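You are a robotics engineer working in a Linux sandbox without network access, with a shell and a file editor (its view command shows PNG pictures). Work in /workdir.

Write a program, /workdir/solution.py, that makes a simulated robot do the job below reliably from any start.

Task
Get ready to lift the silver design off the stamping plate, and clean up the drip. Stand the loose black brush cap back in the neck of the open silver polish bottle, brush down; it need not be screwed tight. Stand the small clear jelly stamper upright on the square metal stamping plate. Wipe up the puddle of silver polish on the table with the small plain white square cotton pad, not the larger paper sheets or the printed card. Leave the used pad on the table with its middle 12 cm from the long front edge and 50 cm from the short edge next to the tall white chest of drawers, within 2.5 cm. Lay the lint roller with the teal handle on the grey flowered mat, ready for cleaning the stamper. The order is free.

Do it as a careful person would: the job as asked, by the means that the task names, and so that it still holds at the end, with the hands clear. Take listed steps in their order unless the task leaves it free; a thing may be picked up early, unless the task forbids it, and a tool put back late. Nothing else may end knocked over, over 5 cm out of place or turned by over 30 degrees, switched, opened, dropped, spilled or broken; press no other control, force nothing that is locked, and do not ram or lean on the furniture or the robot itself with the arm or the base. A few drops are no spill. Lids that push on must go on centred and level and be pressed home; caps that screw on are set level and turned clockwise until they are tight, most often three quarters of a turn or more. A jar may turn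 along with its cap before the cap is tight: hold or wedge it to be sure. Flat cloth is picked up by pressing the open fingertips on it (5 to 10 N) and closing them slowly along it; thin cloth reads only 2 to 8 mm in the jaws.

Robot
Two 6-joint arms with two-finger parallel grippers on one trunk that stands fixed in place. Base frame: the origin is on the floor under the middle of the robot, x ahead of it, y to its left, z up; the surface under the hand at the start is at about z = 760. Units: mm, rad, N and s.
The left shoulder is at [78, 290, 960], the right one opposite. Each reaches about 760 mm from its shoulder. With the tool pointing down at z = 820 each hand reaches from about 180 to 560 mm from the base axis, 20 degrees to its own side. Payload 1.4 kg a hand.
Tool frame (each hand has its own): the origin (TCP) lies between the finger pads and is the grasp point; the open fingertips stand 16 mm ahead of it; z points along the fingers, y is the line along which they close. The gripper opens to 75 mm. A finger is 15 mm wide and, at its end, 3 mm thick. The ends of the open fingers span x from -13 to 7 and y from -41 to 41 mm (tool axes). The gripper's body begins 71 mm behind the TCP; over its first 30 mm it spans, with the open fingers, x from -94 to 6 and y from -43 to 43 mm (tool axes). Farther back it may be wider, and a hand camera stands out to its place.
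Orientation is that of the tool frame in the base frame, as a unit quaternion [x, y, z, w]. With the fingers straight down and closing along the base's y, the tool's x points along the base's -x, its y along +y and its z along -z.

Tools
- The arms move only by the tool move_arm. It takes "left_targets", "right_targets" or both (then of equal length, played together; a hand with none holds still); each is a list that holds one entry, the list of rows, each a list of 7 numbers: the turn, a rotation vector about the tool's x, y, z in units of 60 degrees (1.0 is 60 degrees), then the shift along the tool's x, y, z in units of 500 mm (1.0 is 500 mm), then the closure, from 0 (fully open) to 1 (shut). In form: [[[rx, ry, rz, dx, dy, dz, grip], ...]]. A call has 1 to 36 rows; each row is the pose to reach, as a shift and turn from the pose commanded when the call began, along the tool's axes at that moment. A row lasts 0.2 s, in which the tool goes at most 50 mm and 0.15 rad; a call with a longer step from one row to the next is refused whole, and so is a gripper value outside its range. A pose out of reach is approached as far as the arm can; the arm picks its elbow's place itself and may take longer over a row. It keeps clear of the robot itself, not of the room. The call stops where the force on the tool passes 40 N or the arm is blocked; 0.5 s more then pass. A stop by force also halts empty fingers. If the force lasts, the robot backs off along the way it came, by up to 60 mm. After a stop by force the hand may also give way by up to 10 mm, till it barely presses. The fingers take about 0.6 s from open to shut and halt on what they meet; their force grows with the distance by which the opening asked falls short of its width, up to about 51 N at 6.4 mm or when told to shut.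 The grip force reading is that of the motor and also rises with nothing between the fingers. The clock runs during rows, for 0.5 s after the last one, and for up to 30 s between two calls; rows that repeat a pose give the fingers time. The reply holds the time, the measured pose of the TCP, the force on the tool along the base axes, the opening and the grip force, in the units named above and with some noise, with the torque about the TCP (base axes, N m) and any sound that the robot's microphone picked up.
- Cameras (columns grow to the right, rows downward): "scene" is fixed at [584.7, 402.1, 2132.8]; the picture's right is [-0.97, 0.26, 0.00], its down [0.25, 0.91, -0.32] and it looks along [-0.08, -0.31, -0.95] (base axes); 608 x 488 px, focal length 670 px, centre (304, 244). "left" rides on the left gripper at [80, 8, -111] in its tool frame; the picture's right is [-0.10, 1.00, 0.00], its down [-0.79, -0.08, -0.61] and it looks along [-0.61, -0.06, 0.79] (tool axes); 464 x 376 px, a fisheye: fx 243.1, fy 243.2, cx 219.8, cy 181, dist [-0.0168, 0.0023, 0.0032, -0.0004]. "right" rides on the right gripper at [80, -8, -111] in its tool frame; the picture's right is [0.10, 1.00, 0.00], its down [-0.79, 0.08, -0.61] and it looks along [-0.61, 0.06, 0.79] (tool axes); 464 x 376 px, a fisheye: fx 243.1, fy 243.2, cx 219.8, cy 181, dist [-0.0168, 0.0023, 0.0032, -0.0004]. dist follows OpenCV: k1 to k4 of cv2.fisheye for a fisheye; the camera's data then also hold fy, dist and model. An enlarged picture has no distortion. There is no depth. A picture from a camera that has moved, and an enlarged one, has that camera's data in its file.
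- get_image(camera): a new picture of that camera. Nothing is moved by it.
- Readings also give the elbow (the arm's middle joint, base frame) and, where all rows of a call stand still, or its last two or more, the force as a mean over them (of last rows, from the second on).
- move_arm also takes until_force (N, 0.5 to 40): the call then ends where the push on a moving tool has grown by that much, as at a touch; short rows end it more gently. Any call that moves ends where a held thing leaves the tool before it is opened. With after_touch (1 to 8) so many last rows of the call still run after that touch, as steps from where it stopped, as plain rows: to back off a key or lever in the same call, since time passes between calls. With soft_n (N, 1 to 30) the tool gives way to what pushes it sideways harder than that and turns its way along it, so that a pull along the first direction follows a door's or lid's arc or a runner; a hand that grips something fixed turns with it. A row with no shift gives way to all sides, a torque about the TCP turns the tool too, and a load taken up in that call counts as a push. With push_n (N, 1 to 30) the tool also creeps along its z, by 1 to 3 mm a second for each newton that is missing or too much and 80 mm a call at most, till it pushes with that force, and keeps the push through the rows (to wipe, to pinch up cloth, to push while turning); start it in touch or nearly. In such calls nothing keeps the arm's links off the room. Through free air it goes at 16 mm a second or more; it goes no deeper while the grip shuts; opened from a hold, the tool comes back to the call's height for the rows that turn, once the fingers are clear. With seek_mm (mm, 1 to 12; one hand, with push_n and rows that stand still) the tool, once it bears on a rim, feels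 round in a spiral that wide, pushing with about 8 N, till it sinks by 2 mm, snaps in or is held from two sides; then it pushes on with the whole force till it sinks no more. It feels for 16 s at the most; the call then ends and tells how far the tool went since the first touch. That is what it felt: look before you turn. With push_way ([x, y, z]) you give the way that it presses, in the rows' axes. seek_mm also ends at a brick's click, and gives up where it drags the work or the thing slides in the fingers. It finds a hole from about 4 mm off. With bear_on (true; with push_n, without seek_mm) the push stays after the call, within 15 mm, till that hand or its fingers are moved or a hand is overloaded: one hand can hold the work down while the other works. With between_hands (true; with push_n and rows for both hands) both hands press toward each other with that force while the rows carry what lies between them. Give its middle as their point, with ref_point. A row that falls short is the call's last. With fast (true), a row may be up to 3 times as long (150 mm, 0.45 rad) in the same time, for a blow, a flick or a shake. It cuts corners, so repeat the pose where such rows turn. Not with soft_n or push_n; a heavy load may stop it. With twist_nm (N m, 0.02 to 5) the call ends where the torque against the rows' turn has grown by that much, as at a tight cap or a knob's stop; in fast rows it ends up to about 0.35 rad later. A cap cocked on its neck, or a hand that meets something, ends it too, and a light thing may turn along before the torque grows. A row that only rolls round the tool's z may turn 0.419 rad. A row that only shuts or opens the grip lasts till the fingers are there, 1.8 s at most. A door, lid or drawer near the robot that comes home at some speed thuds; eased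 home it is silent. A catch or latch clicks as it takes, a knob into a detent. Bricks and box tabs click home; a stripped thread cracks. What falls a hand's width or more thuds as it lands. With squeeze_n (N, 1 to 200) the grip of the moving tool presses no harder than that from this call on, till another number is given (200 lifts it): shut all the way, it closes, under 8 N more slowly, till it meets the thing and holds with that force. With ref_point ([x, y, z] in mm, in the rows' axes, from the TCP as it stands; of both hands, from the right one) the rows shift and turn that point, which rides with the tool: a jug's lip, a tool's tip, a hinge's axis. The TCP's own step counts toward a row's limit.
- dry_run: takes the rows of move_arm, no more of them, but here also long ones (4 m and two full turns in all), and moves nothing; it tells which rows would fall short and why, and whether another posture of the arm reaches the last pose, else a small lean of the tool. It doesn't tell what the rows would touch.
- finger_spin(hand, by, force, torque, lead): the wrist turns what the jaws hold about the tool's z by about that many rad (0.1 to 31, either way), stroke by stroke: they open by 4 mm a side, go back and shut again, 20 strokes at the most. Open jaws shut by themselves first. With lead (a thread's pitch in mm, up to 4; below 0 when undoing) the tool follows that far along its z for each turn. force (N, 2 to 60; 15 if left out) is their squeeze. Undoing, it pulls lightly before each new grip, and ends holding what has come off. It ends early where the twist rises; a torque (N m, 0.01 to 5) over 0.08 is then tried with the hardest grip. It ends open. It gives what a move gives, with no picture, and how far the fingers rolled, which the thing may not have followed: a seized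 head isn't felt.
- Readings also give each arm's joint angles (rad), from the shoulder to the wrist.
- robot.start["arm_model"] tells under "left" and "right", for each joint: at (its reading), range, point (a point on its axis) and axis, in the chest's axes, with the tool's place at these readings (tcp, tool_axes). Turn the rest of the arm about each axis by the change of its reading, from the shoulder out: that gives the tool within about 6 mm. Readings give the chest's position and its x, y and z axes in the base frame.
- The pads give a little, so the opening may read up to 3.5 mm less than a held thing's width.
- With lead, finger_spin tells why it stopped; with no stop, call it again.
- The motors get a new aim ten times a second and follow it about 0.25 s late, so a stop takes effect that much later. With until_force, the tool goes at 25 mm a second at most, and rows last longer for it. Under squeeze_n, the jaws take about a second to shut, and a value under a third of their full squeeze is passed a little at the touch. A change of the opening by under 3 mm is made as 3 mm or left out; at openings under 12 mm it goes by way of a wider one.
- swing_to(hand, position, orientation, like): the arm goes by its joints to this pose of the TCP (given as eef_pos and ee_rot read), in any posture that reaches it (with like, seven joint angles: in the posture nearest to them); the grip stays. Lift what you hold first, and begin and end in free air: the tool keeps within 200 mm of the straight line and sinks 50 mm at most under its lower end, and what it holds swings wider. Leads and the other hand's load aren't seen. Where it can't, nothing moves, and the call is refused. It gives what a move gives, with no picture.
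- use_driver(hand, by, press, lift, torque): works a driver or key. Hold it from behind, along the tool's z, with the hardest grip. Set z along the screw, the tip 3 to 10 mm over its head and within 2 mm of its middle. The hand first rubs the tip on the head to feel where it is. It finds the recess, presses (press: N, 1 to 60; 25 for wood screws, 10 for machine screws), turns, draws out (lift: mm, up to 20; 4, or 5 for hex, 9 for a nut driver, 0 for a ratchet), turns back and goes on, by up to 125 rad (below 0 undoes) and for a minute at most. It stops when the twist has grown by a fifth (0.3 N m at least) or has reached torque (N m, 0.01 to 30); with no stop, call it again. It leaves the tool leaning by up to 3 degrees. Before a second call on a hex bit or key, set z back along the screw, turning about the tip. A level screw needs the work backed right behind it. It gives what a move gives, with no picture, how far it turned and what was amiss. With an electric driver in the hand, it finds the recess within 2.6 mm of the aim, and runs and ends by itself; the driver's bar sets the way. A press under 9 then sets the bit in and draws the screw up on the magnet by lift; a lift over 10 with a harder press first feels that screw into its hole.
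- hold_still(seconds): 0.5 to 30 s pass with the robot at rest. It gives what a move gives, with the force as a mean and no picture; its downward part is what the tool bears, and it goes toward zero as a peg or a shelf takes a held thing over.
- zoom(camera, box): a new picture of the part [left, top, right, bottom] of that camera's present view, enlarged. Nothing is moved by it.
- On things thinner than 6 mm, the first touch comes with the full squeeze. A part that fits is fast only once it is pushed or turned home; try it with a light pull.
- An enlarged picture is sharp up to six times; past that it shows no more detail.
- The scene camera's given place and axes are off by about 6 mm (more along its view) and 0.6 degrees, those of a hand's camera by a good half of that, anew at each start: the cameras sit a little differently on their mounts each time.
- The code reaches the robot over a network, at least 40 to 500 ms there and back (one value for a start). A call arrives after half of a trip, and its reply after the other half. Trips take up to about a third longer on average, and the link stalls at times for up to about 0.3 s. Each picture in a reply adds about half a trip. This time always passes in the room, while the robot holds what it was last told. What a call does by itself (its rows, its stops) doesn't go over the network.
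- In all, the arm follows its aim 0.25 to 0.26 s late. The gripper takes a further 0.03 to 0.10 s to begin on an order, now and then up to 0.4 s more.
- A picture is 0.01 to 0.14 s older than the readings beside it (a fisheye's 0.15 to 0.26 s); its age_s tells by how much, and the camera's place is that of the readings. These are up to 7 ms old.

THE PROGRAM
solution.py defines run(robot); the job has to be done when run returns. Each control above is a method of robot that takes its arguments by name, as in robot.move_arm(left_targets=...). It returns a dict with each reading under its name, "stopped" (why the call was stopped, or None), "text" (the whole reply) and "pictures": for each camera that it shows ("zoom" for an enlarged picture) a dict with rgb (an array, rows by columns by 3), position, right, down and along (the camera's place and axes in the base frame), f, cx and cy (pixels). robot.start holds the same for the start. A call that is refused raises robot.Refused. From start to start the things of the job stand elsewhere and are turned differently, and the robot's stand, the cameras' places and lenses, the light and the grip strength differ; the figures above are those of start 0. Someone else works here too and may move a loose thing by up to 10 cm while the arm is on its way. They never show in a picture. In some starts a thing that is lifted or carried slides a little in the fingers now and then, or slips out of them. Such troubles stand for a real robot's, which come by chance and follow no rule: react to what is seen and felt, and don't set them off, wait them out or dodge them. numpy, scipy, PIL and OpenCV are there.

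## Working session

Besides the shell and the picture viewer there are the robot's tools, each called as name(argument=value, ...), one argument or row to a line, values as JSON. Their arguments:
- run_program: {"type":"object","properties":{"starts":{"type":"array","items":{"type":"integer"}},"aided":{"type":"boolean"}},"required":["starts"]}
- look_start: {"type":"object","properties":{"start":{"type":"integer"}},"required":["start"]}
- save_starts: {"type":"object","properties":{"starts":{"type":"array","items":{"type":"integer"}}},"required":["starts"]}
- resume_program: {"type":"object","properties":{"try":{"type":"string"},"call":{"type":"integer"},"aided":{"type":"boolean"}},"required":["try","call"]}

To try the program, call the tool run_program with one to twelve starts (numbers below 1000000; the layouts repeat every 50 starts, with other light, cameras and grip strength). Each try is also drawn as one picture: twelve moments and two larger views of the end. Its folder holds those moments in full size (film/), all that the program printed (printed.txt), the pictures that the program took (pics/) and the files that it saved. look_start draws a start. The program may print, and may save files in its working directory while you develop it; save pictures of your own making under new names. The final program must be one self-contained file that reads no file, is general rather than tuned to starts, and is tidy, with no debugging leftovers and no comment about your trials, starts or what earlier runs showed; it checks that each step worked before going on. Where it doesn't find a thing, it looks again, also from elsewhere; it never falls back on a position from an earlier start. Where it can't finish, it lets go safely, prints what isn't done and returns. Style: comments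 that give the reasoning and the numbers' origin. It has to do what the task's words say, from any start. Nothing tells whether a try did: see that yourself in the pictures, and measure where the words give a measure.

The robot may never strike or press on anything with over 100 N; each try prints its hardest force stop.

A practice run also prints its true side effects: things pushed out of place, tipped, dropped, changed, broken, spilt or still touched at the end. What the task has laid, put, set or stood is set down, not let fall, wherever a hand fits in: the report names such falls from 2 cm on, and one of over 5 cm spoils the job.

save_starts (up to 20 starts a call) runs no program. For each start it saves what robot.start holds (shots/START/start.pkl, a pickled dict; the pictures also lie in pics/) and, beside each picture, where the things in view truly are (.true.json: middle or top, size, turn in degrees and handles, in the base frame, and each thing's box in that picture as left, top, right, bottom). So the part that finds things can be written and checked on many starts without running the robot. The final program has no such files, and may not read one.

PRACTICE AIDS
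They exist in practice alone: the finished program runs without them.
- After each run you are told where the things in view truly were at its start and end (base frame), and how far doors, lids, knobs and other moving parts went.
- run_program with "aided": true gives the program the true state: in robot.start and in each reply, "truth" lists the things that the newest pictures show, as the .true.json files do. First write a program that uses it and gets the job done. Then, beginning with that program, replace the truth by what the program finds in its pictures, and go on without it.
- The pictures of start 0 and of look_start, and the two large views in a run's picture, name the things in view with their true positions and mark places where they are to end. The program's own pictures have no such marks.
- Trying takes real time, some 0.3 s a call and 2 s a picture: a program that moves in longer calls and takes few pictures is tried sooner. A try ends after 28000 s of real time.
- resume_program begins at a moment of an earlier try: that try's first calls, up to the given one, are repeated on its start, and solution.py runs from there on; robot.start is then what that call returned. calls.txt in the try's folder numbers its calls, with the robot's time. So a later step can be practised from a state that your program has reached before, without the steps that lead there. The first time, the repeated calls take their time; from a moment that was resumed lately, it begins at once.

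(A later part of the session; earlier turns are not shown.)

```bash
cd /workdir && cat src/e_things.py src/f_survey.py
```

```text
# ---------------------------------------------------------------- the things' shapes

def lifted(x, z):
    return np.stack([x[..., 0], x[..., 1], z + 0 * x[..., 0]], -1)


class Shape:
    """A kind of thing, known by its outline. Its place is x, y and, unless it is round, a heading.

    The least scores lie between those of the real thing and of the best look-alike on this table.
    """

    headings = ()

    def __init__(self, name, least, least_close):
        self.name, self.least, self.least_close = name, least, least_close

    def blocks(self, x):
        return []

    def fit(self, view, x, reach, edges=None):
        """The place within reach mm of x that fits a view best, and its score."""
        size = np.linalg.norm(lifted(x, MAT_Z) - view.C) / view.f[0]  # mm a pixel
        scale = np.array([1, 1, 1 / self.radius])[:len(x)]
        coarse = max(0.8, reach / 8)
        for blur, step, halvings in ((max(coarse / size, 1.2), coarse, 0), (1.3, coarse / 2, 2)):
            seen = edges or Edges(view, blur)
            x, score = search(lambda x: seen.score(self.lines(x, view.C)), x,
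                              np.minimum(reach, [99, 99, 6 * step][:len(x)]) * scale, step * scale, halvings)
            reach = 2 * step
        return x, score

    def find(self, plan, count=8):
        """The likeliest places in a plan, with their scores, the best first."""
        maps, cue = np.array(self.scans(plan)), self.cue(plan)
        scores, found = maps.max(0) + cue, []
        for _ in range(count):
            row, column = k = np.unravel_index(scores.argmax(), scores.shape)
            cv2.circle(scores, (int(column), int(row)), int(6 / plan.step), -9.0, -1)
            start = np.append(plan.points[k][:2], self.headings[maps[:, row, column].argmax():][:1])
            x, score = self.fit(plan.view, start, 0.8, plan)
            found.append((x, self.judge(plan, x, score + cue[k])))
        return sorted(found, key=lambda f: -f[1])

    def scans(self, plan):
        return [plan.scan(self.lines(np.array([0, 0, angle]), 1e4 * UP)) for angle in self.headings]

    def cue(self, plan):
        """A map of what speaks against a place apart from its outline; 0 where nothing does."""
        return np.zeros_like(plan.relief)

    def judge(self, plan, x, score):
        return score


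class Upright(Shape):
    """A round thing that stands; its rings are (radius, z)."""

    def __init__(self, name, least, least_close, rings, tiers):
        super().__init__(name, least, least_close)
        self.rings, self.tiers = rings, tiers
        self.radius = max(radius for radius, _ in rings)

    def blocks(self, x):
        return [block(x, radius, top) for radius, top in self.tiers]

    def lines(self, x, eye):
        return [arc(lifted(x, z), UP, radius, eye) for radius, z in self.rings]

    def scans(self, plan):
        return [np.mean([plan.scan([ring]) for ring in self.lines(np.zeros(2), np.array([1.0, 0, 1e4]))], 0)]


class Stamper(Upright):
    def cue(self, plan):
        """Its rings are faint, but its head is milky: nothing in it is as dark as the bare mat."""
        darkest = cv2.erode(plan.blurred(plan.relief, 1.0), disc(10 / plan.step))
        return plan.overhead(np.clip(darkest, 0, 0.2), 812.0) - 0.2


class Neck(Upright):
    def lines(self, x, eye):
        """Of the bottle's body, only the near side shows between the fingers."""
        return super().lines(x, eye) + [arc(lifted(x, z), UP, radius, eye, -0.5, 0.5, 9) for radius, z in BODY]


class Square(Shape):
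    headings = np.radians(np.arange(0, 90, 3.0))

    def __init__(self, name, least, least_close, side, z):
        super().__init__(name, least, least_close)
        self.radius, self.z = side / 2, z

    def lines(self, x, eye):
        out = [heading(x[..., 2] + k * np.pi / 2)[..., None, :] * self.radius for k in range(5)]
        middle = lifted(x, self.z)[..., None, :]
        return [middle + out[k] + np.linspace(-0.9, 0.9, 21)[:, None] * out[k + 1] for k in range(4)]


class Plate(Square):
    def cue(self, plan):
        """A sheet's corner has two of its sides, but is plain; the plate is etched all over."""
        detail = np.abs(plan.blurred(plan.relief, 0.4) - plan.blurred(plan.relief, 1.0))
        busy = np.minimum(plan.blurred(np.minimum(detail, 0.04), 3) / 0.02, 1)
        return 0.8 * (plan.blurred(busy, 12) - 1)


CAP_RADIUS, CAP_LENGTH, BRUSH_END = 8.15, 32.0, 61.0  # the last counts from the cap's top


def cap_lines(top, axis, eye):
    """The outline of the cap and its stem; axis points from its top to the brush."""
    mouth = top + CAP_LENGTH * axis
    return [*flanks(top, mouth, CAP_RADIUS, eye, 17), arc(top + 0.8 * axis, axis, 8.0, eye, 1.2, 5.08, 11),
            arc(mouth, axis, CAP_RADIUS, eye, -1.3, 1.3, 11), *flanks(mouth + 3 * axis, mouth + 16 * axis, 2.0, eye, 6)]


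class LyingCap(Shape):
    """Its place is that of the middle of its body, which is black and has no pattern."""

    headings = np.radians(np.arange(0, 360, 6.0))
    radius, z = CAP_LENGTH / 2, MAT_Z + 9

    def lines(self, x, eye):
        axis = heading(x[..., 2])
        return cap_lines(lifted(x, self.z) - self.radius * axis, axis, eye)

    def blocks(self, x):
        return [block(x, 0, self.z + CAP_RADIUS, (self.radius, CAP_RADIUS))]

    def cue(self, plan):
        dark = plan.blurred(plan.relief < -0.35, 4)
        return plan.overhead(np.minimum(dark, 0.6), self.z) - 0.6

    def judge(self, plan, x, score):
        along = plan.along(grid(lifted(x, self.z + 3), (13, 6), 1.0, x[2]).transpose(1, 0, 2))
        return score + along.mean() + 2 * np.minimum(along, 0).mean()  # its shading runs lengthwise


class Roller(Shape):
    """Its heading points from the handle to the roll; its place is where the two meet."""

    radius, z = 106.5, TABLE_Z + 23
    ROLL_RADIUS, ROLL_END = 23.0, 103.0
    HANDLE = ((-104, 7.0), (-88, 11.0), (-60, 10.4), (-14, 7.6))  # place along it, radius

    def lines(self, x, eye):
        middle, axis = lifted(x, self.z), heading(x[..., 2])
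        side = unit(np.cross(axis, eye - middle))[..., None, :]
        places = np.linspace(-104, -14, 25)[:, None]
        spine = middle[..., None, :] + places * axis[..., None, :]
        radii = np.interp(places, *zip(*self.HANDLE))
        ends = [middle + s * axis for s in (2.0, self.ROLL_END)]
        return [spine + radii * side, spine - radii * side, arc(middle - 106 * axis, axis, 5.5, eye, 1.6, 4.7, 5),
                *flanks(*ends, self.ROLL_RADIUS, eye, 13),
                *(arc(end, axis, self.ROLL_RADIUS, eye, -1.3, 1.3, 15) for end in ends)]

    def blocks(self, x):
        return [block(x, 0, self.z + 23, (56, self.ROLL_RADIUS), 50), block(x, 0, self.z + 11, (53, 11), -53)]

    def find(self, plan, count=8):
        """Tries each long teal patch as the handle, either way round."""
        hue, saturation, _ = cv2.split(cv2.cvtColor(cv2.GaussianBlur(plan.view.rgb, (0, 0), 1), cv2.COLOR_RGB2HSV))
        teal = plan.overhead(np.uint8((np.abs(hue - 94.0) < 14) & (saturation > 75)), self.z)
        labels, count = ndimage.label(broad(teal, 3 / plan.step))
        found = []
        for label in range(1, count + 1):
            xy = plan.points[labels == label][:, :2]
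            _, spread, (along, _) = np.linalg.svd(xy - xy.mean(0), full_matrices=False)
            length, width = np.sqrt(12 / len(xy)) * spread
            if 70 < length < 135 and 12 < width < 32:
                for axis in (along, -along):
                    start = xy.mean(0) + axis * ((xy - xy.mean(0)) @ axis).min() + self.radius * axis
                    found.append(self.fit(plan.view, np.append(start, np.arctan2(axis[1], axis[0])), 8))
        return sorted(found, key=lambda f: -f[1])


NECK_Z, SEATED_Z = 808.5, 834.2  # the bottle's rim, and the top of the cap in its place
BODY = [(12.75, 787), (13.75, 762.25)]
NECK = Neck("the bottle's neck", None, 0.3, [(4.125, NECK_Z), (5.625, NECK_Z)], [])
BOTTLE = Upright("the open bottle", 0.42, 0.3, NECK.rings + BODY, [(14, 795), (7, NECK_Z)])
CAPPED = Upright("the capped bottle", 0.42, 0.3, [(8.0, SEATED_Z - 0.8)] + BODY, [(14, 795), (8.2, SEATED_Z)])
STAMPER = Stamper("the stamper", 0.27, 0.2, [(14.9, 761.5), (16.7, 799.5), (16.6, 804.25), (13.1, 816)], [(17, 819)])
NAIL_STAND = Upright("a nail stand", 0.42, 0.3, [(15.85, 762), (11.25, 762)], [(17, 796)])
PLATE = Plate("the plate", 0.3, 0.18, 59.4, MAT_Z + 1)
PAD = Square("the cotton pad", 0.6, 0.12, 55, TABLE_Z + 2)
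CAP = LyingCap("the brush cap", 0.55, 0.25)
ROLLER = Roller("the lint roller", 0.55, 0.25)


# ---------------------------------------------------------------- the table as a whole

class Survey:
    """What the scene camera shows while the arms are parked."""

    def __init__(self, mat, bottle):
        self.mat = mat
        mat.refresh()
        self.half = np.abs(mat.outline() - mat.centre).max(0)[:2]
        self.near = Plan(mat.views, mat.centre, self.half, 0.4, 25)
        middle, half = at_height(mat.centre + [-130, 40, 0], TABLE_Z), (320, 500)
        self.wide = Plan(mat.scene.cover(corners(middle, half), 0.9), middle, half, 1.0)
        self.places, self.bottle = {}, bottle
        for shape in (BOTTLE, CAPPED, PLATE, CAP, STAMPER):
            self.seek(shape, self.near)
        for shape in (ROLLER, PAD):
            self.seek(shape, self.wide)
        known = [x[:2] for x in (self[BOTTLE], self[CAPPED], self[STAMPER]) if x is not None]
        self.stands = [x for x, score in NAIL_STAND.find(self.near) if score > NAIL_STAND.least
                       and all(np.linalg.norm(x - other) > 20 for other in known)]
        self.clutter = self._clutter()

    def __getitem__(self, shape):
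        return self.places.get(shape)

    def seek(self, shape, plan):
        """Notes the place at which a plan shows a thing, if it does."""
        for x, score in shape.find(plan, 12):
            if score > shape.least and self._credible(shape, x, score, plan):
                self.places[shape] = x
                return

    def _credible(self, shape, x, score, plan):
        if shape is CAPPED:  # the other bottles have caps, too
            return self[BOTTLE] is None and self.bottle is not None and np.linalg.norm(x - self.bottle) < 110
        if shape is STAMPER:  # other things' rings are like its own
            return all(rival.fit(plan.view, x, 6, plan)[1] < max(0.5, 1.3 * score) for rival in (NAIL_STAND, BOTTLE, CAPPED))
        if shape is CAP:
            return self[CAPPED] is None
        if shape is PLATE:  # a corner of the mat has two of its sides
            return self.on_mat(lifted(x, MAT_Z), 36)
        return shape is not PAD or not self.on_mat(lifted(x, MAT_Z), 0)  # the sheets lie on the mat

    def on_mat(self, points, margin):
        return (np.abs(self.mat.local(points)) < MAT_HALF - margin).all(-1)

    def around(self):
        """A sharp plan that also takes in the table round the mat."""
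        return Plan(self.mat.scene.cover(self.mat.outline(125), 0.4), self.mat.centre, self.half + 125, 0.4)

    def obstacles(self, without=None):
        things = [(shape, x) for shape, x in self.places.items() if shape is not without]
        things += [(NAIL_STAND, x) for x in self.stands]
        return [part for shape, x in things for part in shape.blocks(x)] + self.clutter + [STAND]

    def _clutter(self):
        """Whatever has sharp edges beside and behind the mat, taken as tall as it might be for its width."""
        plan = self.wide
        shade = np.log(plan.view.rgb + 12.0)
        sharp = np.linalg.norm(plan.blurred(shade, 0.9) - plan.blurred(shade, 2.5), axis=2) > 0.04
        sharp &= ndimage.minimum_filter(plan.seen, 15) & ~self.on_mat(plan.points, -9)
        sharp &= self.mat.local(plan.points)[..., 0] > -MAT_HALF[0] - 10
        for shape, x in self.places.items():
            for distance, _ in shape.blocks(x):
                sharp &= distance(plan.points) > 20
        found = []
        for gap, width, height in ((3, 4, 15), (8, 22, 72), (3, 58, 180)):  # pens, polish bottles, jars
            mask = ndimage.binary_fill_holes(cv2.morphologyEx(np.uint8(broad(sharp, 1)), cv2.MORPH_CLOSE, disc(gap)))
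            mask &= ~self.on_mat(plan.points, -9)
            found.append((plan.distance_to(broad(mask, width / 2)), TABLE_Z + height))
        return found

    def bare_mat(self):
        """A function that tells how far points lie inside the part of the mat on which nothing is."""
        plan = self.near
        shade, mat = np.log(grey(plan.view.rgb) + 12), self.on_mat(plan.points, 0) & plan.seen
        pale = np.maximum(plan.relief, shade - np.percentile(shade[mat], 30) - 0.25)
        taken = broad(plan.blurred(pale, 1.0) > 0.3, 14 / plan.step) | ~mat  # sheets and cards
        things = self.obstacles(ROLLER)
        if self[PLATE] is not None:
            things.append(block(self[PLATE], 0, MAT_Z, (30, 30)))
        for distance, _ in things:
            taken |= distance(plan.points) < 1
        inside = plan.distance_to(taken)
        return lambda points: inside(points) * self.on_mat(points, 0)

    def puddles(self):
        """The patches of polish on the bare table, as their points, the largest first.

        Silver is hardly darker than the table, but bluer by about 8 per cent, also in a shadow.
        """
        plan = self.wide
        shade = np.log(plan.view.rgb + 12.0)
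        tint = plan.blurred(shade[..., 2] - shade[..., 0], 1.5)
        tint -= cv2.resize(ndimage.median_filter(tint[::5, ::5], 19), tuple(plan.view.size))
        before_mat = -MAT_HALF[0] - self.mat.local(plan.points)[..., 0]
        bare = ndimage.minimum_filter(plan.seen, 15) & (before_mat > 10) & (before_mat < 215)  # within the table
        things = self.obstacles()[:-1] + ([] if self[PAD] is None else [block(self[PAD], 0, TABLE_Z, (27, 27))])
        for distance, _ in things:
            bare &= distance(plan.points) > 5
        labels, _ = ndimage.label(broad((tint > 0.035) & bare, 2))
        found = []
        for label, box in enumerate(ndimage.find_objects(labels), 1):
            around = tuple(slice(max(side.start - 8, 0), side.stop + 8) for side in box)
            patch = labels[around] == label
            plain = np.abs(plan.relief[around][cv2.dilate(np.uint8(patch), disc(7)) > 0]) < 0.4
            if patch.sum() > 40 and max(patch.shape) < 120 and plain.mean() > 0.95 and tint[around][patch].max() < 0.2:
                found.append(plan.points[around][patch])
        return sorted(found, key=len, reverse=True)


def table_edge(views, start, out, half):
    """A point of the table's edge and its outward direction, or None.

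    It is sought along rays from start outward, up to half to either side. The wooden floor beyond
    the edge is far redder than the table; a shadow's edge makes no such step.
    """
    side, offsets, reach = np.cross(UP, out), np.arange(-half, half + 1, 2.0), np.arange(320.0)
    rgb = mosaic(views, start + offsets[:, None, None] * side + reach[:, None] * out)
    shade = np.log(rgb + 12)
    step = ndimage.gaussian_filter(shade[..., 0] - shade[..., 2], (0.7, 3), order=(0, 1))
    step *= ndimage.minimum_filter1d(rgb.max(2), 17, axis=1) > 0
    first = (step > 0.015).argmax(1)
    k, rise = peak(np.where(np.abs(reach - first[:, None] - 5) <= 8, step, 0))
    offsets, k = offsets[rise > 0.02], k[rise > 0.02]
    if len(k) < 10:
        return None
    fit = least_squares(lambda v: v[0] + v[1] * offsets - k, [np.median(k), 0], loss="cauchy", f_scale=2, x_scale=[1, 0.01])
    good = np.abs(fit.fun) < 3
    if good.sum() < max(10, 0.6 * len(k)) or abs(fit.x[1]) > 0.2:
        return None
    middle = offsets[good].mean()
    return start + middle * side + (fit.x[0] + fit.x[1] * middle) * out, unit(out - fit.x[1] * side)
```

```bash
cd /workdir && cat src/g_errand.py
```

```text
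# ---------------------------------------------------------------- moving a thing

def frame(x):
    """The origin (on the floor) and axes of a thing at a place."""
    return lifted(x, 0.0), turn(2, x[..., 2] if x.shape[-1] > 2 else 0 * x[..., 0])


def compose(outer, inner):
    return outer[0] + (outer[1] @ inner[0][..., None])[..., 0], outer[1] @ inner[1]


def pick_out(arrays, index):
    return tuple(a[index] for a in arrays)


def sight(arm, shape, x, reach):
    """A thing's place as the hand camera shows it, within reach mm of x."""
    points = np.concatenate(shape.lines(x, arm.camera().C))
    view = arm.enlarged(points, 10 + 2 * reach) if shape.radius < 20 else arm.picture()
    x, score = shape.fit(view, x, reach)
    if score < shape.least_close:
        raise Trouble(f"{shape.name} is not where it was")
    return x


class Errand:
    """Takes a thing from its place to a goal, with the arm and the grip that suit both ends.

    A grip is a pose of the tool in the thing's own frame, a goal is a place for that frame; grips()
    and goals() give many of each, with their costs. BALLS is the thing's shape in its frame.
    """

    PLUMB = 10.0  # the last part of the way down, which has to be vertical
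    DOUBT = (0.05, 0.05, 0.08, 0.1)  # against a slide across, between and along the line of sight, and a turn

    def __init__(self, arms, survey):
        self.survey, self.x = survey, survey[self.SHAPE]
        self.obstacles = survey.obstacles(without=self.SHAPE)
        self.targets, self.holding = self.goals(), False
        options = []
        for arm in arms:
            *grips, cost = self.grips(arm)
            picks = compose(frame(self.x), grips)
            cost = cost + stretch(arm, *picks)
            ok = np.isfinite(cost)
            cost[ok] += crowding(arm, *pick_out(picks, ok), self.OPENING, self.obstacles)
            best = np.argsort(cost)[:min(np.isfinite(cost).sum(), 120)]
            options.append((*self.pair(arm, pick_out(grips, best), cost[best], frame(self.x)), arm))
        self.cost, self.grip, self.goal, self.arm = min(options, key=lambda option: option[0])
        if not np.isfinite(self.cost):
            raise Trouble(f"neither arm can take {self.SHAPE.name} to its place")

    def pair(self, arm, grips, cost, start):
        """The cheapest grip and goal, after their cost. Less turning of the joints is better."""
        *goals, extra = self.targets
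        if not len(cost) or not len(extra):
            return np.inf, None, None
        i, j = combinations(np.arange(len(cost)), np.arange(len(extra)))
        places = compose(pick_out(goals, j), pick_out(grips, i))
        way = arm.solve(*places)[0] - arm.solve(*compose(start, grips))[0][i]
        cost = cost[i] + extra[j] + stretch(arm, *places, self.PLUMB) + 0.06 * (way ** 2).sum(-1)
        total, k = cheapest(cost, lambda k: crowding(arm, *pick_out(places, k), self.OPENING, self.obstacles, self.PLUMB))
        return total, pick_out(grips, i[k]), pick_out(goals, j[k])

    def run(self):
        self.base = frame(self.x)  # the frame over which the hand is
        self.take()
        self.carry()
        self.deliver()

    def over(self, height):
        p, R = compose(self.base, self.grip)
        return raised(self.arm, p, height), R

    def take(self):
        arm = self.arm
        arm.swing([arm.aside(300, 400, 0.5), arm.solve(*self.over(130))[0], arm.solve(*self.over(70))[0]],
                  opening=self.OPENING)
        arm.locate()
        for height, reach in ((35, 12), (16, 3)):
            self.x = sight(arm, self.SHAPE, self.x, reach)
            self.base = frame(self.x)
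            arm.approach(*self.over(height))
        arm.settle(self.over(7)[0], (2, 4))
        arm.settle(self.over(0)[0], (3, 1.2))
        self.holding = True
        arm.jaws(0, squeeze_n=self.SQUEEZE)
        self.check_hold()
        arm.locate()
        (p, R), (aimed, axes) = arm.pose(), compose(self.base, self.grip)
        self.regrip((p - aimed) @ axes * [1, 0, 1], rotvec(axes.T @ R)[1])  # closing centres it in y

    def regrip(self, shift, angle):
        """Notes that the tool has shifted on the thing, and turned about the line between its pads."""
        p, R = self.grip
        self.grip = p + R @ shift, R @ turn(1, angle)

    def check_hold(self):
        if not self.WIDTH[0] < self.arm.width() < self.WIDTH[1]:
            raise Trouble(f"{self.SHAPE.name} is not in the fingers as it should be")

    def outline(self, eye):
        return self.SHAPE.lines(0 * self.x, eye)

    def look_at_grip(self, *others):
        """Follows a slide or turn between the pads. Returns the picture, which also shows others."""
        self.check_hold()
        arm, (p, R), eye = self.arm, self.grip, self.arm.mount[0]
        lines = [(line - p) @ R for line in self.outline(p + R @ eye)]
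        here, axes = arm.pose()
        points = np.concatenate([here + np.concatenate(lines) @ axes.T, *others])
        view = arm.enlarged(points, 22) if np.ptp(arm.camera().pixels(points), axis=0).max() < 200 else arm.picture()
        along = unit(-eye * [1, 0, 1])
        ways = np.array([np.cross([0, 1, 0], along), [0, 1, 0], along])

        def score(v):  # faint outlines have look-alikes, so a change has to fit clearly better
            moved = [line @ turn(1, -v[:, 3]) + (v[:, :3] @ ways)[:, None] for line in lines]
            change = (v / [2.0, 0.7, 2.0, 0.06]) ** 2
            return edges.score(moved) - (change / (1 + change)) @ self.DOUBT

        slip = np.zeros(4)
        for blur, reach, step, halvings in ((0.6, [10, 0, 9, 0.6], [0.7, 1, 3, 0.03], 0),
                                            (0.2, [0.8, 0.8, 3, 0.03], [0.2, 0.2, 1, 0.01], 2)):
            edges = Edges(view.placed(*arm.mount), max(1.2, blur * view.f[0] / 140))  # blur is in mm
            slip, quality = search(score, slip, reach, step, halvings)
        if quality > self.SHAPE.least_close:
            self.regrip(-turn(1, -slip[3]) @ (slip[:3] @ ways), -slip[3])
        return view

    def travel(self, base):
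        """Carries the thing to over another frame, as low as is clear, so that a slip does no harm."""
        arm, (p, R) = self.arm, self.grip
        load = np.column_stack([(self.BALLS[:, :3] - p) @ R, self.BALLS[:, 3]])
        balls = np.vstack([hand_shape(arm, self.WIDTH[1]), load])
        ends = [compose(b, self.grip) for b in (self.base, base)]
        for height in (18, 25, 33, 42, 52, 65, 80, 100, 130):
            q = [arm.solve(raised(arm, p, height), R)[0] for p, R in ends]
            if clearance(balls, *arm.true_pose(np.linspace(*q, 40)), self.obstacles + [TABLE]).min() > 11:
                break
        arm.rise(max(self.over(height)[0][2] - arm.pose()[0][2], 10))
        self.check_hold()
        self.base = base
        arm.swing(q[1:], step=25)
        arm.locate()

    def carry(self):
        for _ in range(3):
            self.travel((self.goal[0] + (self.PLUMB - 10) * UP, self.goal[1]))
            before = self.grip
            self.look_at_grip()
            if np.linalg.norm(rotvec(before[1].T @ self.grip[1])) < 0.12:
                return
            cost, _, goal = self.pair(self.arm, [a[None] for a in self.grip], np.zeros(1), self.base)
            if not np.isfinite(cost):
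                break
            self.goal = goal
        raise Trouble(f"{self.SHAPE.name} has turned in the fingers")

    def deliver(self):
        self.set_down()

    def set_down(self):
        """Lowers the thing till it is aimed 2 mm into what it stands on; the soft arm takes that up."""
        self.arm.approach(*self.over(12))
        self.look_at_grip()
        self.arm.settle(self.over(6)[0], (3, 4))
        self.arm.settle(self.over(-2)[0], (6, 3), 2)
        self.let_go()

    def let_go(self):
        self.arm.jaws(self.OPENING)
        self.holding = False

    def release(self):
        """Puts back what is still in the fingers."""
        if self.holding:
            with contextlib.suppress(Trouble):
                self.travel(frame(self.x))
                self.set_down()
        if self.holding:
            self.let_go()


def rod(places, radii, z):
    return np.array([(s, 0, z, r) for s, r in np.broadcast(places, radii)], float)


class StamperErrand(Errand):
    SHAPE, OPENING, SQUEEZE, WIDTH = STAMPER, 50.0, 20, (25, 37)
    BALLS = np.array([(0, 0, z, 18) for z in (775, 789, 803)], float)

    def grips(self, arm):
        """By its widest part, which is above its middle, so that it hangs upright."""
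        azimuth, lean = combinations(np.radians(np.arange(0, 360, 7.5)), np.radians(np.arange(-50, 61, 5.0)))
        return np.tile(801 * UP, (len(lean), 1)), leaning(azimuth, lean), lean ** 2

    def goals(self):
        yaw = np.radians(np.arange(0, 360, 7.5))
        return np.tile(at_height(self.survey[PLATE], PLATE.z - MAT_Z), (len(yaw), 1)), turn(2, yaw), 0 * yaw

    def deliver(self):
        plate = sight(self.arm, PLATE, self.survey[PLATE], 6)
        self.base = at_height(plate, self.base[0][2]), self.base[1]
        self.set_down()


class RollerErrand(Errand):
    SHAPE, OPENING, SQUEEZE, WIDTH = ROLLER, 44.0, 40, (10, 26)
    BALLS = np.vstack([rod(np.arange(-96, 0, 12), 11, ROLLER.z), rod(np.arange(10, 97, 12), 23, ROLLER.z)])

    def grips(self, arm):
        """By the handle, near to the roll, which is the heavy end, but clear of it."""
        way, place, pitch = combinations([1.0, -1.0], np.arange(-28.0, -71, -14), np.radians(np.arange(55, 136, 5.0)))
        R = turn(2, np.arccos(way)) @ grasp_axes(heading(0.0), -UP, pitch, 0 * pitch)
        p = place[:, None] * heading(0.0) + ROLLER.z * UP
        hand, (roll, handle) = hand_shape(arm, self.WIDTH[0]), ROLLER.blocks(np.zeros(3))
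        gap = np.minimum(clearance(hand, p, R, [roll]), clearance(hand[hand[:, 2] < -50], p, R, [handle]))
        return p, R, np.where(gap > 6, (place / 70) ** 2 + (pitch - 1.6) ** 2, np.inf)

    def goals(self):
        """Places with the roll on the bare mat, the roomier the better.

        The handle is held off the ground by the roll, so at need it may jut over a sheet or the edge.
        """
        mat = self.survey.mat
        x, y, yaw = combinations(*(np.arange(-h, h, 8.0) for h in MAT_HALF), np.radians(np.arange(0, 360, 7.5)))
        origin = at_height(mat.centre, MAT_Z - TABLE_Z) + np.stack([x, y, 0 * x], -1) @ turn(2, mat.yaw).T
        points = origin[:, None] + self.BALLS[:, :1] * heading(yaw)[:, None]
        room = self.survey.bare_mat()(points) - self.BALLS[:, 3]
        ok = (room[:, self.BALLS[:, 0] > 0].min(1) > 7) & self.survey.on_mat(points, -15).all(1)
        ok[ok] = clearance(self.BALLS, origin[ok], turn(2, yaw[ok]), self.obstacles) > 8
        return origin[ok], turn(2, yaw[ok]), 4 * np.exp(-np.maximum(room[ok].min(1), -3) / 10)


class CapErrand(Errand):
    SHAPE, OPENING, SQUEEZE, WIDTH, PLUMB = CAP, 28.0, 20, (12, 19), 46.0
    BALLS = np.vstack([rod([-10, 0, 10], 9, CAP.z), rod(np.arange(18, 44, 5), 3, CAP.z)])
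    TOP = np.array([-CAP.radius, 0, CAP.z])

    def grips(self, arm):
        """Slantwise from behind its top, so that the same grip can also hold it upright.

        The fingertips' corner comes 24 mm from the cap's mouth and 3.5 mm over the mat.
        """
        pitch, roll = combinations(np.radians(np.arange(40, 61, 2.0)), np.radians(np.arange(-20, 21, 2.5)))
        R = grasp_axes(heading(0.0), -UP, pitch, roll)
        inward = np.cos(pitch)[:, None] * R[..., 0] + np.sin(pitch)[:, None] * R[..., 2]
        drop = (5.5 - 11 * np.abs(np.sin(roll))) / np.cos(roll)
        p = self.TOP + [CAP_LENGTH - 24, 0, 0] + drop[:, None] * inward - R @ FINGER[3]
        return p, R, (roll / 0.35) ** 2 + ((pitch - 0.95) / 0.5) ** 2

    def goals(self):
        yaw = np.radians(np.arange(0, 360, 3.0))
        Q = turn(2, yaw) @ turn(1, np.pi / 2)
        return at_height(self.survey[BOTTLE], SEATED_Z) - Q @ self.TOP, Q, 0 * yaw

    def outline(self, eye):
        """Held, the cap hides its stem from the camera, and its sides merge with the fingers."""
        axis = heading(0.0)
        return [arc(self.TOP + 0.8 * axis, axis, 8.0, eye, count=25),
                arc(self.TOP + CAP_LENGTH * axis, axis, CAP_RADIUS, eye, -1.2, 1.2, 25)]

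    def point(self, s):
        """In tool axes, the point of the cap's axis that is s from its top."""
        return (self.TOP + [s, 0, 0] - self.grip[0]) @ self.grip[1]

    def where(self, s):
        p, R = self.arm.pose()
        return p + R @ self.point(s)

    def steer(self, s, place, height):
        """Moves a point of the cap's axis to a height over the bottle's rim; returns how it misses."""
        return self.arm.nudge(at_height(place, NECK_Z + height), self.point(s))

    def sight_bottle(self):
        """The neck shows between the fingers while the cap hangs upright a little beyond it.

        Cap and neck are seen in one picture, so that the camera's own errors drop out.
        """
        arm, place = self.arm, self.survey[BOTTLE]
        self.away = unit(place - arm.camera().C[:2])
        R = arm.pose()[1]
        R = spin(np.cross(R @ (self.point(1) - self.point(0)), -UP)) @ R
        arm.approach(at_height(place + 9 * self.away, NECK_Z + 20) - R @ self.point(BRUSH_END), R)
        view = self.look_at_grip(np.concatenate(NECK.lines(place, arm.camera().C)))
        self.bottle, score = NECK.fit(view, place, 4)
        if score < NECK.least_close:
            raise Trouble("the open bottle is not where it was")

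    def feed(self, s):
        """Lowers the brush's end, or the cap's mouth, past the rim. Either has about 1.4 mm of play.

        Where it comes to rest on the rim, it is tried a little nearer and farther, since the
        camera tells that worst.
        """
        for shift in (0, 1.2, -1.2):
            place = self.bottle + shift * self.away
            self.steer(s, place, 14)
            self.look_at_grip()
            for height in (11, 8.5, 6.5, 5, 4, 3, 3, 3, 3):
                miss = self.steer(s, place, min(height, self.where(s)[2] - NECK_Z))
                if np.linalg.norm(miss[:2]) < 0.5 and height <= 6.5:
                    break
            for _ in range(2):
                if self.steer(s, place, -6.5)[2] < 3.5:
                    break
            self.look_at_grip()
            if self.where(s)[2] < NECK_Z - 3:
                return True
            self.steer(s, place, 24)
        return False

    def deliver(self):
        self.sight_bottle()
        if not self.feed(BRUSH_END):
            raise Trouble("the brush does not find the bottle's neck")
        try:
            if not self.feed(CAP_LENGTH):
                self.steer(CAP_LENGTH, self.bottle, -3)
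        finally:
            self.let_go()  # whatever happens, the neck now holds the cap
```

```bash
cd /workdir && cat src/h_job.py; cat devrun.py dev.py
```

```text
# ---------------------------------------------------------------- wiping

class PadSlide:
    """Slides the pad over the table under the fingertips, through stops (x, y, within how many mm).

    At 25 mm a second the pad soaks the polish up; much faster or slower, it shoves it along.
    """

    OPENING, PUSH, STEP = 24.0, 1, 5.0  # the joints' friction adds some newtons to the push

    def __init__(self, arms, survey, stops):
        self.x, self.stops, self.pressing = survey[PAD], stops, False
        places = lifted(np.array([self.x[:2]] + [stop[:2] for stop in stops]), PAD.z + FINGER[3, 2])
        azimuth = np.radians(np.arange(-120, 121, 5.0))
        R, options = leaning(azimuth, 0.0), []
        for arm in arms:
            cost = (azimuth + 0.96 * arm.sign) ** 2  # this way the camera also sees the mat
            for p in polyline(places, 3):
                p = np.tile(p, (len(R), 1))
                cost += stretch(arm, p, R) + crowding(arm, p, R, self.OPENING, survey.obstacles())
            options.append((cost.min(), R[cost.argmin()], arm))
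        self.cost, self.R, self.arm = min(options, key=lambda option: option[0])
        if not np.isfinite(self.cost):
            raise Trouble("neither arm can slide the pad along its way")

    def over(self, height):
        return lifted(self.x, PAD.z + FINGER[3, 2] + height), self.R

    def run(self):
        self.arm.swing([self.arm.aside(300, 400, 0.5), self.arm.solve(*self.over(130))[0]], opening=self.OPENING)
        self.press()
        for *stop, within in self.stops:
            self.slide(stop, within)

    def press(self):
        arm = self.arm
        arm.swing([arm.solve(*self.over(60))[0]], opening=self.OPENING)
        arm.locate()
        for height, reach in ((22, 12), (4, 6)):
            self.x = sight(arm, PAD, self.x, reach)
            arm.approach(*self.over(height))
        self.pressing = True
        arm.play([arm.aim] * 8, push_n=self.PUSH)

    def slide(self, stop, within):
        """The tool trails its aim by up to 5 cm here, so it takes a few goes; each is checked by sight."""
        arm = self.arm
        for _ in range(8):
            way, before = lifted(stop - self.x[:2], 0.0), arm.pose()[0]
            if np.linalg.norm(way) < within:
                return
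            arm.glide(before + way, self.STEP, push_n=self.PUSH)
            arm.locate()
            here = arm.pose()[0]
            self.x = sight(arm, PAD, self.x + at_height(here - before, 0), 10)
            if np.linalg.norm(here[:2] - self.x[:2]) > 14:  # the fingers have slid toward its edge
                self.release()
                self.press()
        if np.linalg.norm(stop - self.x[:2]) > within + 5:
            raise Trouble("the pad does not follow the fingers")

    def clings(self, pressed):
        """Whether the pad is still where the camera saw it under the fingers, not on the table."""
        view = self.arm.picture()
        return PAD.fit(view.placed(pressed.C, pressed.R), self.x, 5)[1] > PAD.fit(view, self.x, 10)[1]

    def release(self):
        """Takes the sideways pull off, lest the hand flick the pad, and lifts.

        A wet pad can cling to the fingertips; then they are spread farther before the next lift.
        """
        arm = self.arm
        for opening in (32, 50, OPEN) if self.pressing else ():
            p, R = arm.forward(arm.joints())
            arm.play(arm.rows([arm.inverse(at_height(p, arm.aim[0][2]), R)[0]], 8))
            arm.jaws(opening)
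            pressed = arm.camera()
            for _ in range(3):  # the aim has crept down by an unknown way
                if arm.camera().C[2] < pressed.C[2] + 12:
                    arm.glide(arm.pose()[0] + 18 * UP, 4)
            arm.locate()
            if not self.clings(pressed):
                break
            arm.glide(self.over(2)[0], 4)
        if self.pressing:
            arm.rise(30)
            arm.swing([arm.inverse(*arm.aim)[0]])
        self.pressing = False


# ---------------------------------------------------------------- the job

class Job:
    """Looks, does the first step that is still open, and looks again, till all are done."""

    TRIES = 4
    FROM_FRONT, FROM_SIDE = 120.0, 500.0  # the pad's place

    def __init__(self, robot):
        self.robot = robot
        self.arms = [Arm(robot, side) for side in ("right", "left")]
        for arm in self.arms:
            for y in (470, 400, 330):  # over the plain table the fingers' outlines are clear
                arm.swing([arm.aside(300, y, 0.6)])
                if arm.find_fingers():
                    break
            arm.park()
        self.mat = Mat(SceneCamera(robot))
        for arm in self.arms:
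            self.calibrate(arm)
        self.survey = self.bottle = self.pad_goal = None
        self.wipes = 0

    def calibrate(self, arm):
        """Sees the mat in postures as different as those that the steps will need."""
        arm.mat = self.mat
        for x, y, z, lean, roll in ((-130, 90, 900, 0.25, 0), (-60, 60, 880, 0.55, 1.5), (-60, 60, 880, 0.55, -1.5),
                                    (-30, 40, 880, 0.75, 0)):
            p = at_height(self.mat.centre + [x, -arm.sign * y, 0], z)
            q, spare = arm.solve(p, leaning(np.arctan2(*(p - arm.shoulder)[1::-1]), lean) @ turn(2, roll))
            if spare > 3:
                arm.swing([q])
                arm.locate()
        arm.park()

    # -- finding

    def look(self):
        self.survey = Survey(self.mat, self.bottle)
        if self.survey[BOTTLE] is not None:
            self.bottle = self.survey[BOTTLE]

    def other_plans(self):
        """The table round the mat from the scene camera, and then from each hand."""
        yield self.survey.around()
        for arm in self.arms[::-1]:
            plans = []
            for x, y, lean in ((-290, 380, 0), (-290, 130, 0), (-130, 100, 0.35), (-130, 300, 0.35)):
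                p = at_height(self.mat.centre + [x, -arm.sign * y, 0], 960)
                out = unit((p - arm.shoulder) * [1, 1, 0])
                R = leaning(np.arctan2(out[1], out[0]), lean)
                if np.isfinite(stretch(arm, p, R)):
                    arm.swing([arm.solve(p, R)[0]], opening=OPEN)
                    centre = at_height(p + 250 * lean * out, MAT_Z)
                    plans.append(Plan([arm.locate() or arm.picture()], centre, (190, 190), 0.6))
            arm.park()
            yield from plans

    def need(self, *shapes):
        plans = self.other_plans()
        while missing := [shape for shape in shapes if self.survey[shape] is None]:
            plan = next(plans, None)
            if plan is None:
                raise Trouble(f"{missing[0].name} is nowhere to be seen")
            for shape in missing:
                self.survey.seek(shape, plan)

    def find_pad_goal(self):
        """Measures from the table's edges. The chest of drawers is on the robot's right.

        That corner is beyond the scene camera's picture, so the right hand looks at it; also at
        the front edge, where the robot's stand hides that from the scene camera. The hand first
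        finds its place over the mat in the same posture, and then only swings round the shoulder.
        """
        arm, scene, back = self.arms[0], [self.mat.scene.picture()], heading(np.pi)
        x = self.mat.centre[0] - 220
        front = (table_edge(scene, np.array([x, -250, TABLE_Z]), back, 200)
                 or table_edge(scene, np.array([x, -520, TABLE_Z]), back, 80))
        try:
            for p, lean in (([340, -640, 930], 0.1), ([300, -620, 970], 0.25), ([260, -560, 1020], 0.3)):
                q = arm.solve(np.array(p, float), leaning(-1.85, lean))[0]
                arm.swing([arm.aside(300, 400, 0.5), [0.75, *q[1:]]], opening=OPEN)
                arm.locate()
                arm.swing([arm.aside(300, 400, 0.5), q])
                self.robot.hold_still(seconds=0.5)
                hand = [arm.picture()]
                front = front or table_edge(hand, np.array([x, -560, TABLE_Z]), back, 60)
                if front is None:
                    continue
                point, out = front
                right = np.cross(UP, out)
                start = point - 35 * out + (-500 - point[1]) / right[1] * right
                side = table_edge(hand, start, right, 21)
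                if side is not None:
                    return (point - self.FROM_FRONT * out + ((side[0] - point) @ right - self.FROM_SIDE) * right)[:2]
        finally:
            arm.park()
        raise Trouble("the table's corner is not to be seen")

    # -- the steps, and how each is seen to be done

    def perform(self, action):
        arm = action.arm
        try:
            action.run()
        finally:
            action.release()
            p, R = arm.pose()
            arm.rise(50)
            arm.swing([arm.solve(raised(arm, p, 130), R)[0]])
            arm.park()

    def cap_is_in(self):
        return self.survey[CAPPED] is not None

    def put_cap_in(self):
        self.need(CAP, BOTTLE)
        self.bottle = self.survey[BOTTLE]
        self.perform(CapErrand(self.arms, self.survey))

    def stamper_stands(self):
        stamper, plate = self.survey[STAMPER], self.survey[PLATE]
        return stamper is not None and plate is not None and np.linalg.norm(stamper - plate[:2]) < 12

    def stand_stamper(self):
        self.need(STAMPER, PLATE)
        if not self.stamper_stands():
            self.perform(StamperErrand(self.arms, self.survey))

    def roller_lies(self):
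        x = self.survey[ROLLER]
        return x is not None and self.survey.on_mat(lifted(x, MAT_Z) + np.outer([-60, 95], heading(x[2])), 0).all()

    def lay_roller(self):
        self.need(ROLLER)
        if not self.roller_lies():
            self.perform(RollerErrand(self.arms, self.survey))

    def is_wiped(self):
        """The pad holds about nine tenths of the puddle; a few drops remain however often it passes."""
        return self.wipes > 0 and sum(map(len, self.survey.puddles())) < 300

    def wipe(self):
        """Slowly right through the puddle, so that it soaks in, and on to the pad's place."""
        self.need(PAD)
        if self.pad_goal is None:
            self.pad_goal = self.find_pad_goal()
        puddles, pad = self.survey.puddles(), self.survey[PAD][:2]
        middle = puddles[0][:, :2].mean(0)
        along = unit(middle - pad)
        extent = (puddles[0][:, :2] - middle) @ along
        stops = [(*(middle + (extent.min() - 50) * along), 7), (*(middle + (extent.max() + 20) * along), 15)]
        self.perform(PadSlide(self.arms, self.survey, stops + [(*self.pad_goal, 6)]))
        self.wipes += 1

    def pad_lies(self):
        pad = self.survey[PAD]
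        return pad is not None and self.pad_goal is not None and np.linalg.norm(pad[:2] - self.pad_goal) < 11

    def leave_pad(self):
        self.need(PAD)
        if self.pad_goal is None:
            self.pad_goal = self.find_pad_goal()
        if not self.pad_lies():
            self.perform(PadSlide(self.arms, self.survey, [(*self.pad_goal, 6)]))

    def work(self):
        """Returns the steps that are not done. The cap is first, since it lies against the plate."""
        steps = {"stand the brush cap in the bottle": (self.cap_is_in, self.put_cap_in),
                 "stand the stamper on the plate": (self.stamper_stands, self.stand_stamper),
                 "lay the lint roller on the mat": (self.roller_lies, self.lay_roller),
                 "wipe up the puddle": (self.is_wiped, self.wipe),
                 "leave the pad at its place": (self.pad_lies, self.leave_pad)}
        tries = dict.fromkeys(steps, 0)
        while True:
            self.look()
            undone = [name for name, (done, _) in steps.items() if not done()]
            name = min(undone, key=lambda name: tries[name] // 2, default=None)  # after two tries, others go first
            if name is None or tries[name] >= self.TRIES:
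                return undone
            tries[name] += 1
            try:
                steps[name][1]()
            except (Trouble, self.robot.Refused) as trouble:
                print(f"Could not {name} this time: {trouble}")


def run(robot):
    try:
        undone = Job(robot).work()
    except (Trouble, robot.Refused) as trouble:
        print(f"The job is not done: {trouble}")
        return
    print("Not done: " + "; ".join(undone) if undone else "All steps are done.")
"""development wrapper: the sources plus logging"""
import sys,time,traceback; sys.path.insert(0,'/workdir')
import dev,numpy as np
M=dev.load();np.set_printoptions(precision=1,suppress=True,linewidth=200)
LOG=open('log.txt','w');ST={}
def log(*a): print(f"[{ST['r'].n if 'r' in ST else 0}]",*a,file=LOG,flush=True)
def wrap(owner,name,after=None,before=None):
    f=getattr(owner,name)
    def g(*a,**k):
        if before: before(*a,**k)
        r=f(*a,**k)
        if after: after(r,*a,**k)
        return r
    setattr(owner,name,g)
def fit_after(r,shape,view,x,reach,edges=None):
    if edges is None and view.C[2]<1500:
        log('   fit',shape.name,'moved',r[0][:2]-x[:2],np.degrees(r[0][2:]-x[2:]),f'score {r[1]:.2f} reach {reach} camz {view.C[2]:.0f}');dev.keep('fit',view,name=shape.name,x0=x,x=r[0],score=r[1],n=ST['r'].n,reach=reach)
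wrap(M.Shape,'fit',fit_after)
def seek_before(S,shape,plan): pass
def survey_after(r,S,mat,bottle):
    c=mat.centre;log('SURVEY',' | '.join(f"{k.name[4:]} {np.r_[v[:2]-c[:2],np.degrees(v[2:])]}" for k,v in S.places.items()),'stands',len(S.stands),'puddles',[len(p) for p in S.puddles()],'scores',ST.pop('sc',''))
    for v in mat.views: dev.keep('mat',v,centre=c,yaw=mat.yaw,n=ST['r'].n)
    dev.keep('wideplan',S.wide.view,n=ST['r'].n)
wrap(M.Survey,'__init__',survey_after)
def find_after(r,shape,plan,count=8):
    if r: ST['sc']=ST.get('sc','')+f" {shape.name.split()[-1] if shape is not M.CAPPED else 'capped'} "+'/'.join(f'{s:.2f}' for x,s in [r[0]]+[q for q in r if np.linalg.norm(q[0][:2]-r[0][0][:2])>20][:1])
wrap(M.Shape,'find',find_after);wrap(M.Roller,'find',find_after)
def errand_after(r,e,arms,survey):
    R=M.compose(e.goal,e.grip)[1];log('ERRAND',e.SHAPE.name,e.arm.side,f'cost {e.cost:.1f} lean at place {np.degrees(np.arccos(-R[2,2])):.0f}','grip',e.grip[0],'goal',e.goal[0]-survey.mat.centre,f'{np.degrees(np.arctan2(e.goal[1][1,0],e.goal[1][0,0])):.0f}')
wrap(M.Errand,'__init__',errand_after)
wrap(M.PadSlide,'__init__',lambda r,e,*a:log('PADSLIDE',e.arm.side,f'cost {e.cost:.1f}',np.array(e.stops)))
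def settle_before(a,*x): ST['n0']=ST['r'].n
wrap(M.Arm,'settle',lambda r,a,p,*x:log(f'  settle x{(ST["r"].n-ST["n0"])//3} z {p[2]:.0f}',a.pose()[0]-p),settle_before)
wrap(M.Arm,'approach',lambda r,a,p,R:log(f'  approach z {p[2]:.0f}',a.pose()[0]-p,f'{np.degrees(np.linalg.norm(M.rotvec(a.pose()[1]@R.T))):.1f}deg'))
wrap(M.Arm,'locate',lambda r,a:r is None and log('   no locate at',a.pose()[0]))
wrap(M.Arm,'find_fingers',lambda r,a:r or log('no fingers'))
wrap(M.Arm,'jaws',lambda r,a,o,**k:log('  jaws',o,r))
wrap(M.Errand,'travel',lambda r,e,b:log('  travelled, height',round(e.arm.pose()[0][2]-M.compose(e.base,e.grip)[0][2]),'w',e.arm.width()))
def truth_of(e):
    T=[t for t in ST['r'].last.get('truth') or [] if 'centre' in t];c=e.survey.mat.centre;o=''
    for t in T:
        if t['name']=='flowered work mat': ST['off']=np.r_[c[:2]-t['centre'][:2],0]
    return {t['name']:t for t in sorted(T,key=lambda t:t['centre'][1])}
def grip_before(e,*o): ST['g']=e.grip
def grip_after(view,e,*o):
    p,R=ST['g'];q,Q=e.grip;a=M.rotvec(R.T@Q)[1];log('   grip slip',Q.T@(p-q),f'{np.degrees(a):.1f} q {ST.get("q",0):.2f} w {e.arm.width()}')
    dev.keep('grip',view,name=e.SHAPE.name,taken=ST['g'],grip=e.grip,mount=e.arm.mount,n=ST['r'].n,x=e.x,bottle=getattr(e,'bottle',None),truth=truth_of(e),pose=e.arm.pose())
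wrap(M.Errand,'look_at_grip',grip_after,grip_before)
wrap(M,'search',lambda r,*a:ST.update(q=r[1]))
def steer_after(r,e,s,place,h):
    T=truth_of(e);t='';n=ST['r'].n
    if 'polish brush cap' in T and 'silver stamping polish' in T and hasattr(e,'bottle'):
        c,b=T['polish brush cap'],T['silver stamping polish'];t=f"| mid est {e.where(30.5)-np.r_[e.bottle,0]} true {np.array(c['centre'])-[*b['centre'][:2],0]} tilt {c['tilt']} bottle {b['centre']}"
    d=e.where(32)-e.where(31);log(f'  steer s {s:.0f} h {h:.0f} miss',r,f'tilt {np.degrees(np.arccos(-d[2])):.1f}',t)
wrap(M.CapErrand,'steer',steer_after)
wrap(M.CapErrand,'feed',lambda r,e,s:log(' feed',s,r))
wrap(M.PadSlide,'press',lambda r,e:log('  pressed',e.arm.pose()[0]-e.over(0)[0]))
wrap(M.PadSlide,'slide',lambda r,e,stop,w:log('  slid, pad off',e.x[:2]-stop,'hand off pad',e.arm.pose()[0]-e.over(0)[0],'F',e.arm.reply[e.arm.side+'_contact_force']))
wrap(M.PadSlide,'clings',lambda r,e,p:log('  clings',r,'lift',e.arm.camera().C-p.C))
def edge_after(r,views,start,out,half):
    log('  edge',start,out,r);views[0].C[2]<1500 and dev.keep('edge',views[0])
wrap(M,'table_edge',edge_after)
def goal_after(r,j):
    d=j.mat.local(M.at_height(r,761))-[-298,-250];log('PAD GOAL error',d);ST['goal']=d
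wrap(M.Job,'find_pad_goal',goal_after)
M.Job.TRIES=2
M.print=lambda *a:(log(*a),print(*a))
def run(robot):
    robot=ST['r']=dev.Rec(robot);t=time.time()
    try: M.run(robot)
    except Exception: log(traceback.format_exc());print(traceback.format_exc()[-900:])
    print('calls',robot.n,'time',robot.last.get('time'),f'real {time.time()-t:.0f}s','goal err',ST.get('goal'))
"""development helpers: build, record and replay"""
import glob,pickle,os,json,numpy as np
from PIL import Image
def source(): return ''.join(open(f).read() for f in sorted(glob.glob('/workdir/src/*.py')))
def load():
    import types,sys
    open('/tmp/built_%d.py'%os.getpid(),'w').write(source())
    m=types.ModuleType('main');exec(compile(source(),'/tmp/built_%d.py'%os.getpid(),'exec'),m.__dict__);return m
def strip(r):
    r=dict(r);r['pictures']={k:{a:b for a,b in v.items() if a!='rgb'} for k,v in r.get('pictures',{}).items()};return r
class Rec:
    def __init__(s,robot):
        if 'scene' not in robot.start.get('pictures',{}) or 'left' not in robot.start['pictures']:
            st=dict(robot.hold_still(seconds=.5));st['pictures']={c:robot.get_image(camera=c)['pictures'][c] for c in ('scene','left','right')};robot.start=st
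        s.r=robot;s.start=robot.start;s.Refused=robot.Refused;s.f=open('calls.pkl','wb');pickle.dump(('start',{},strip(robot.start)),s.f);s.n=0;s.last=robot.start
    def __getattr__(s,name):
        def call(**kw):
            r=getattr(s.r,name)(**kw);s.n+=1;s.last=r;pickle.dump((name,kw,strip(r)),s.f);s.f.flush();return r
        return call
def calls(run):
    out=[];f=open(f'/workdir/runs/{run}/calls.pkl','rb')
    while True:
        try: out.append(pickle.load(f))
        except EOFError: return out
_idx={}
def index(run,C):
    if run not in _idx:
        fs=sorted((f for f in os.listdir(f'/workdir/runs/{run}/pics') if f.endswith('.png') and f[0].isdigit()),key=lambda f:int(f.split('_')[0]))
        nums=sorted({int(f.split('_')[0]) for f in fs})
        ns=[n for n,c in enumerate(C) if c[2]['pictures']]
        _idx[run]=dict(zip(ns,nums))
    return _idx[run]
def reply(run,n,C=None):
    C=C or calls(run);r=dict(C[n][2]);i=index(run,C)
    r['pictures']={k:dict(v,rgb=np.array(Image.open(f'/workdir/runs/{run}/pics/{i[n]:03d}_{k}.png').convert('RGB'))) for k,v in r['pictures'].items()};return r
def rgb(run,n,C=None): return list(reply(run,n,C)['pictures'].values())[0]['rgb']
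class End(BaseException): pass
class Replay:
    class Refused(Exception): pass
    def __init__(s,run): s.run=run;s.C=calls(run);s.n=0;s.start=s.last=reply(run,0,s.C)
    def __getattr__(s,name):
        def call(**kw):
            s.n+=1
            if s.n>=len(s.C) or s.C[s.n][0]!=name: raise End(s.n,name)
            s.last=reply(s.run,s.n,s.C);return s.last
        return call
def things(r):
    T={}
    for o in r['truth']:
        if o['name']=='polish brush cap' and 'polish brush cap' in T and o['tilt']<30: continue
        T[o['name']]=o
    return T
def keep(tag,view,**extra):
    with open('views.pkl','ab') as f: pickle.dump((tag,dict(view.__dict__),extra),f)
def views(run,M):
    out=[];f=open(f'/workdir/runs/{run}/views.pkl','rb')
    while True:
        try: t,d,e=pickle.load(f)
        except EOFError: return out
        v=M.View.__new__(M.View);v.__dict__.update(d);v.tag=t;v.extra=e;out.append(v)
```

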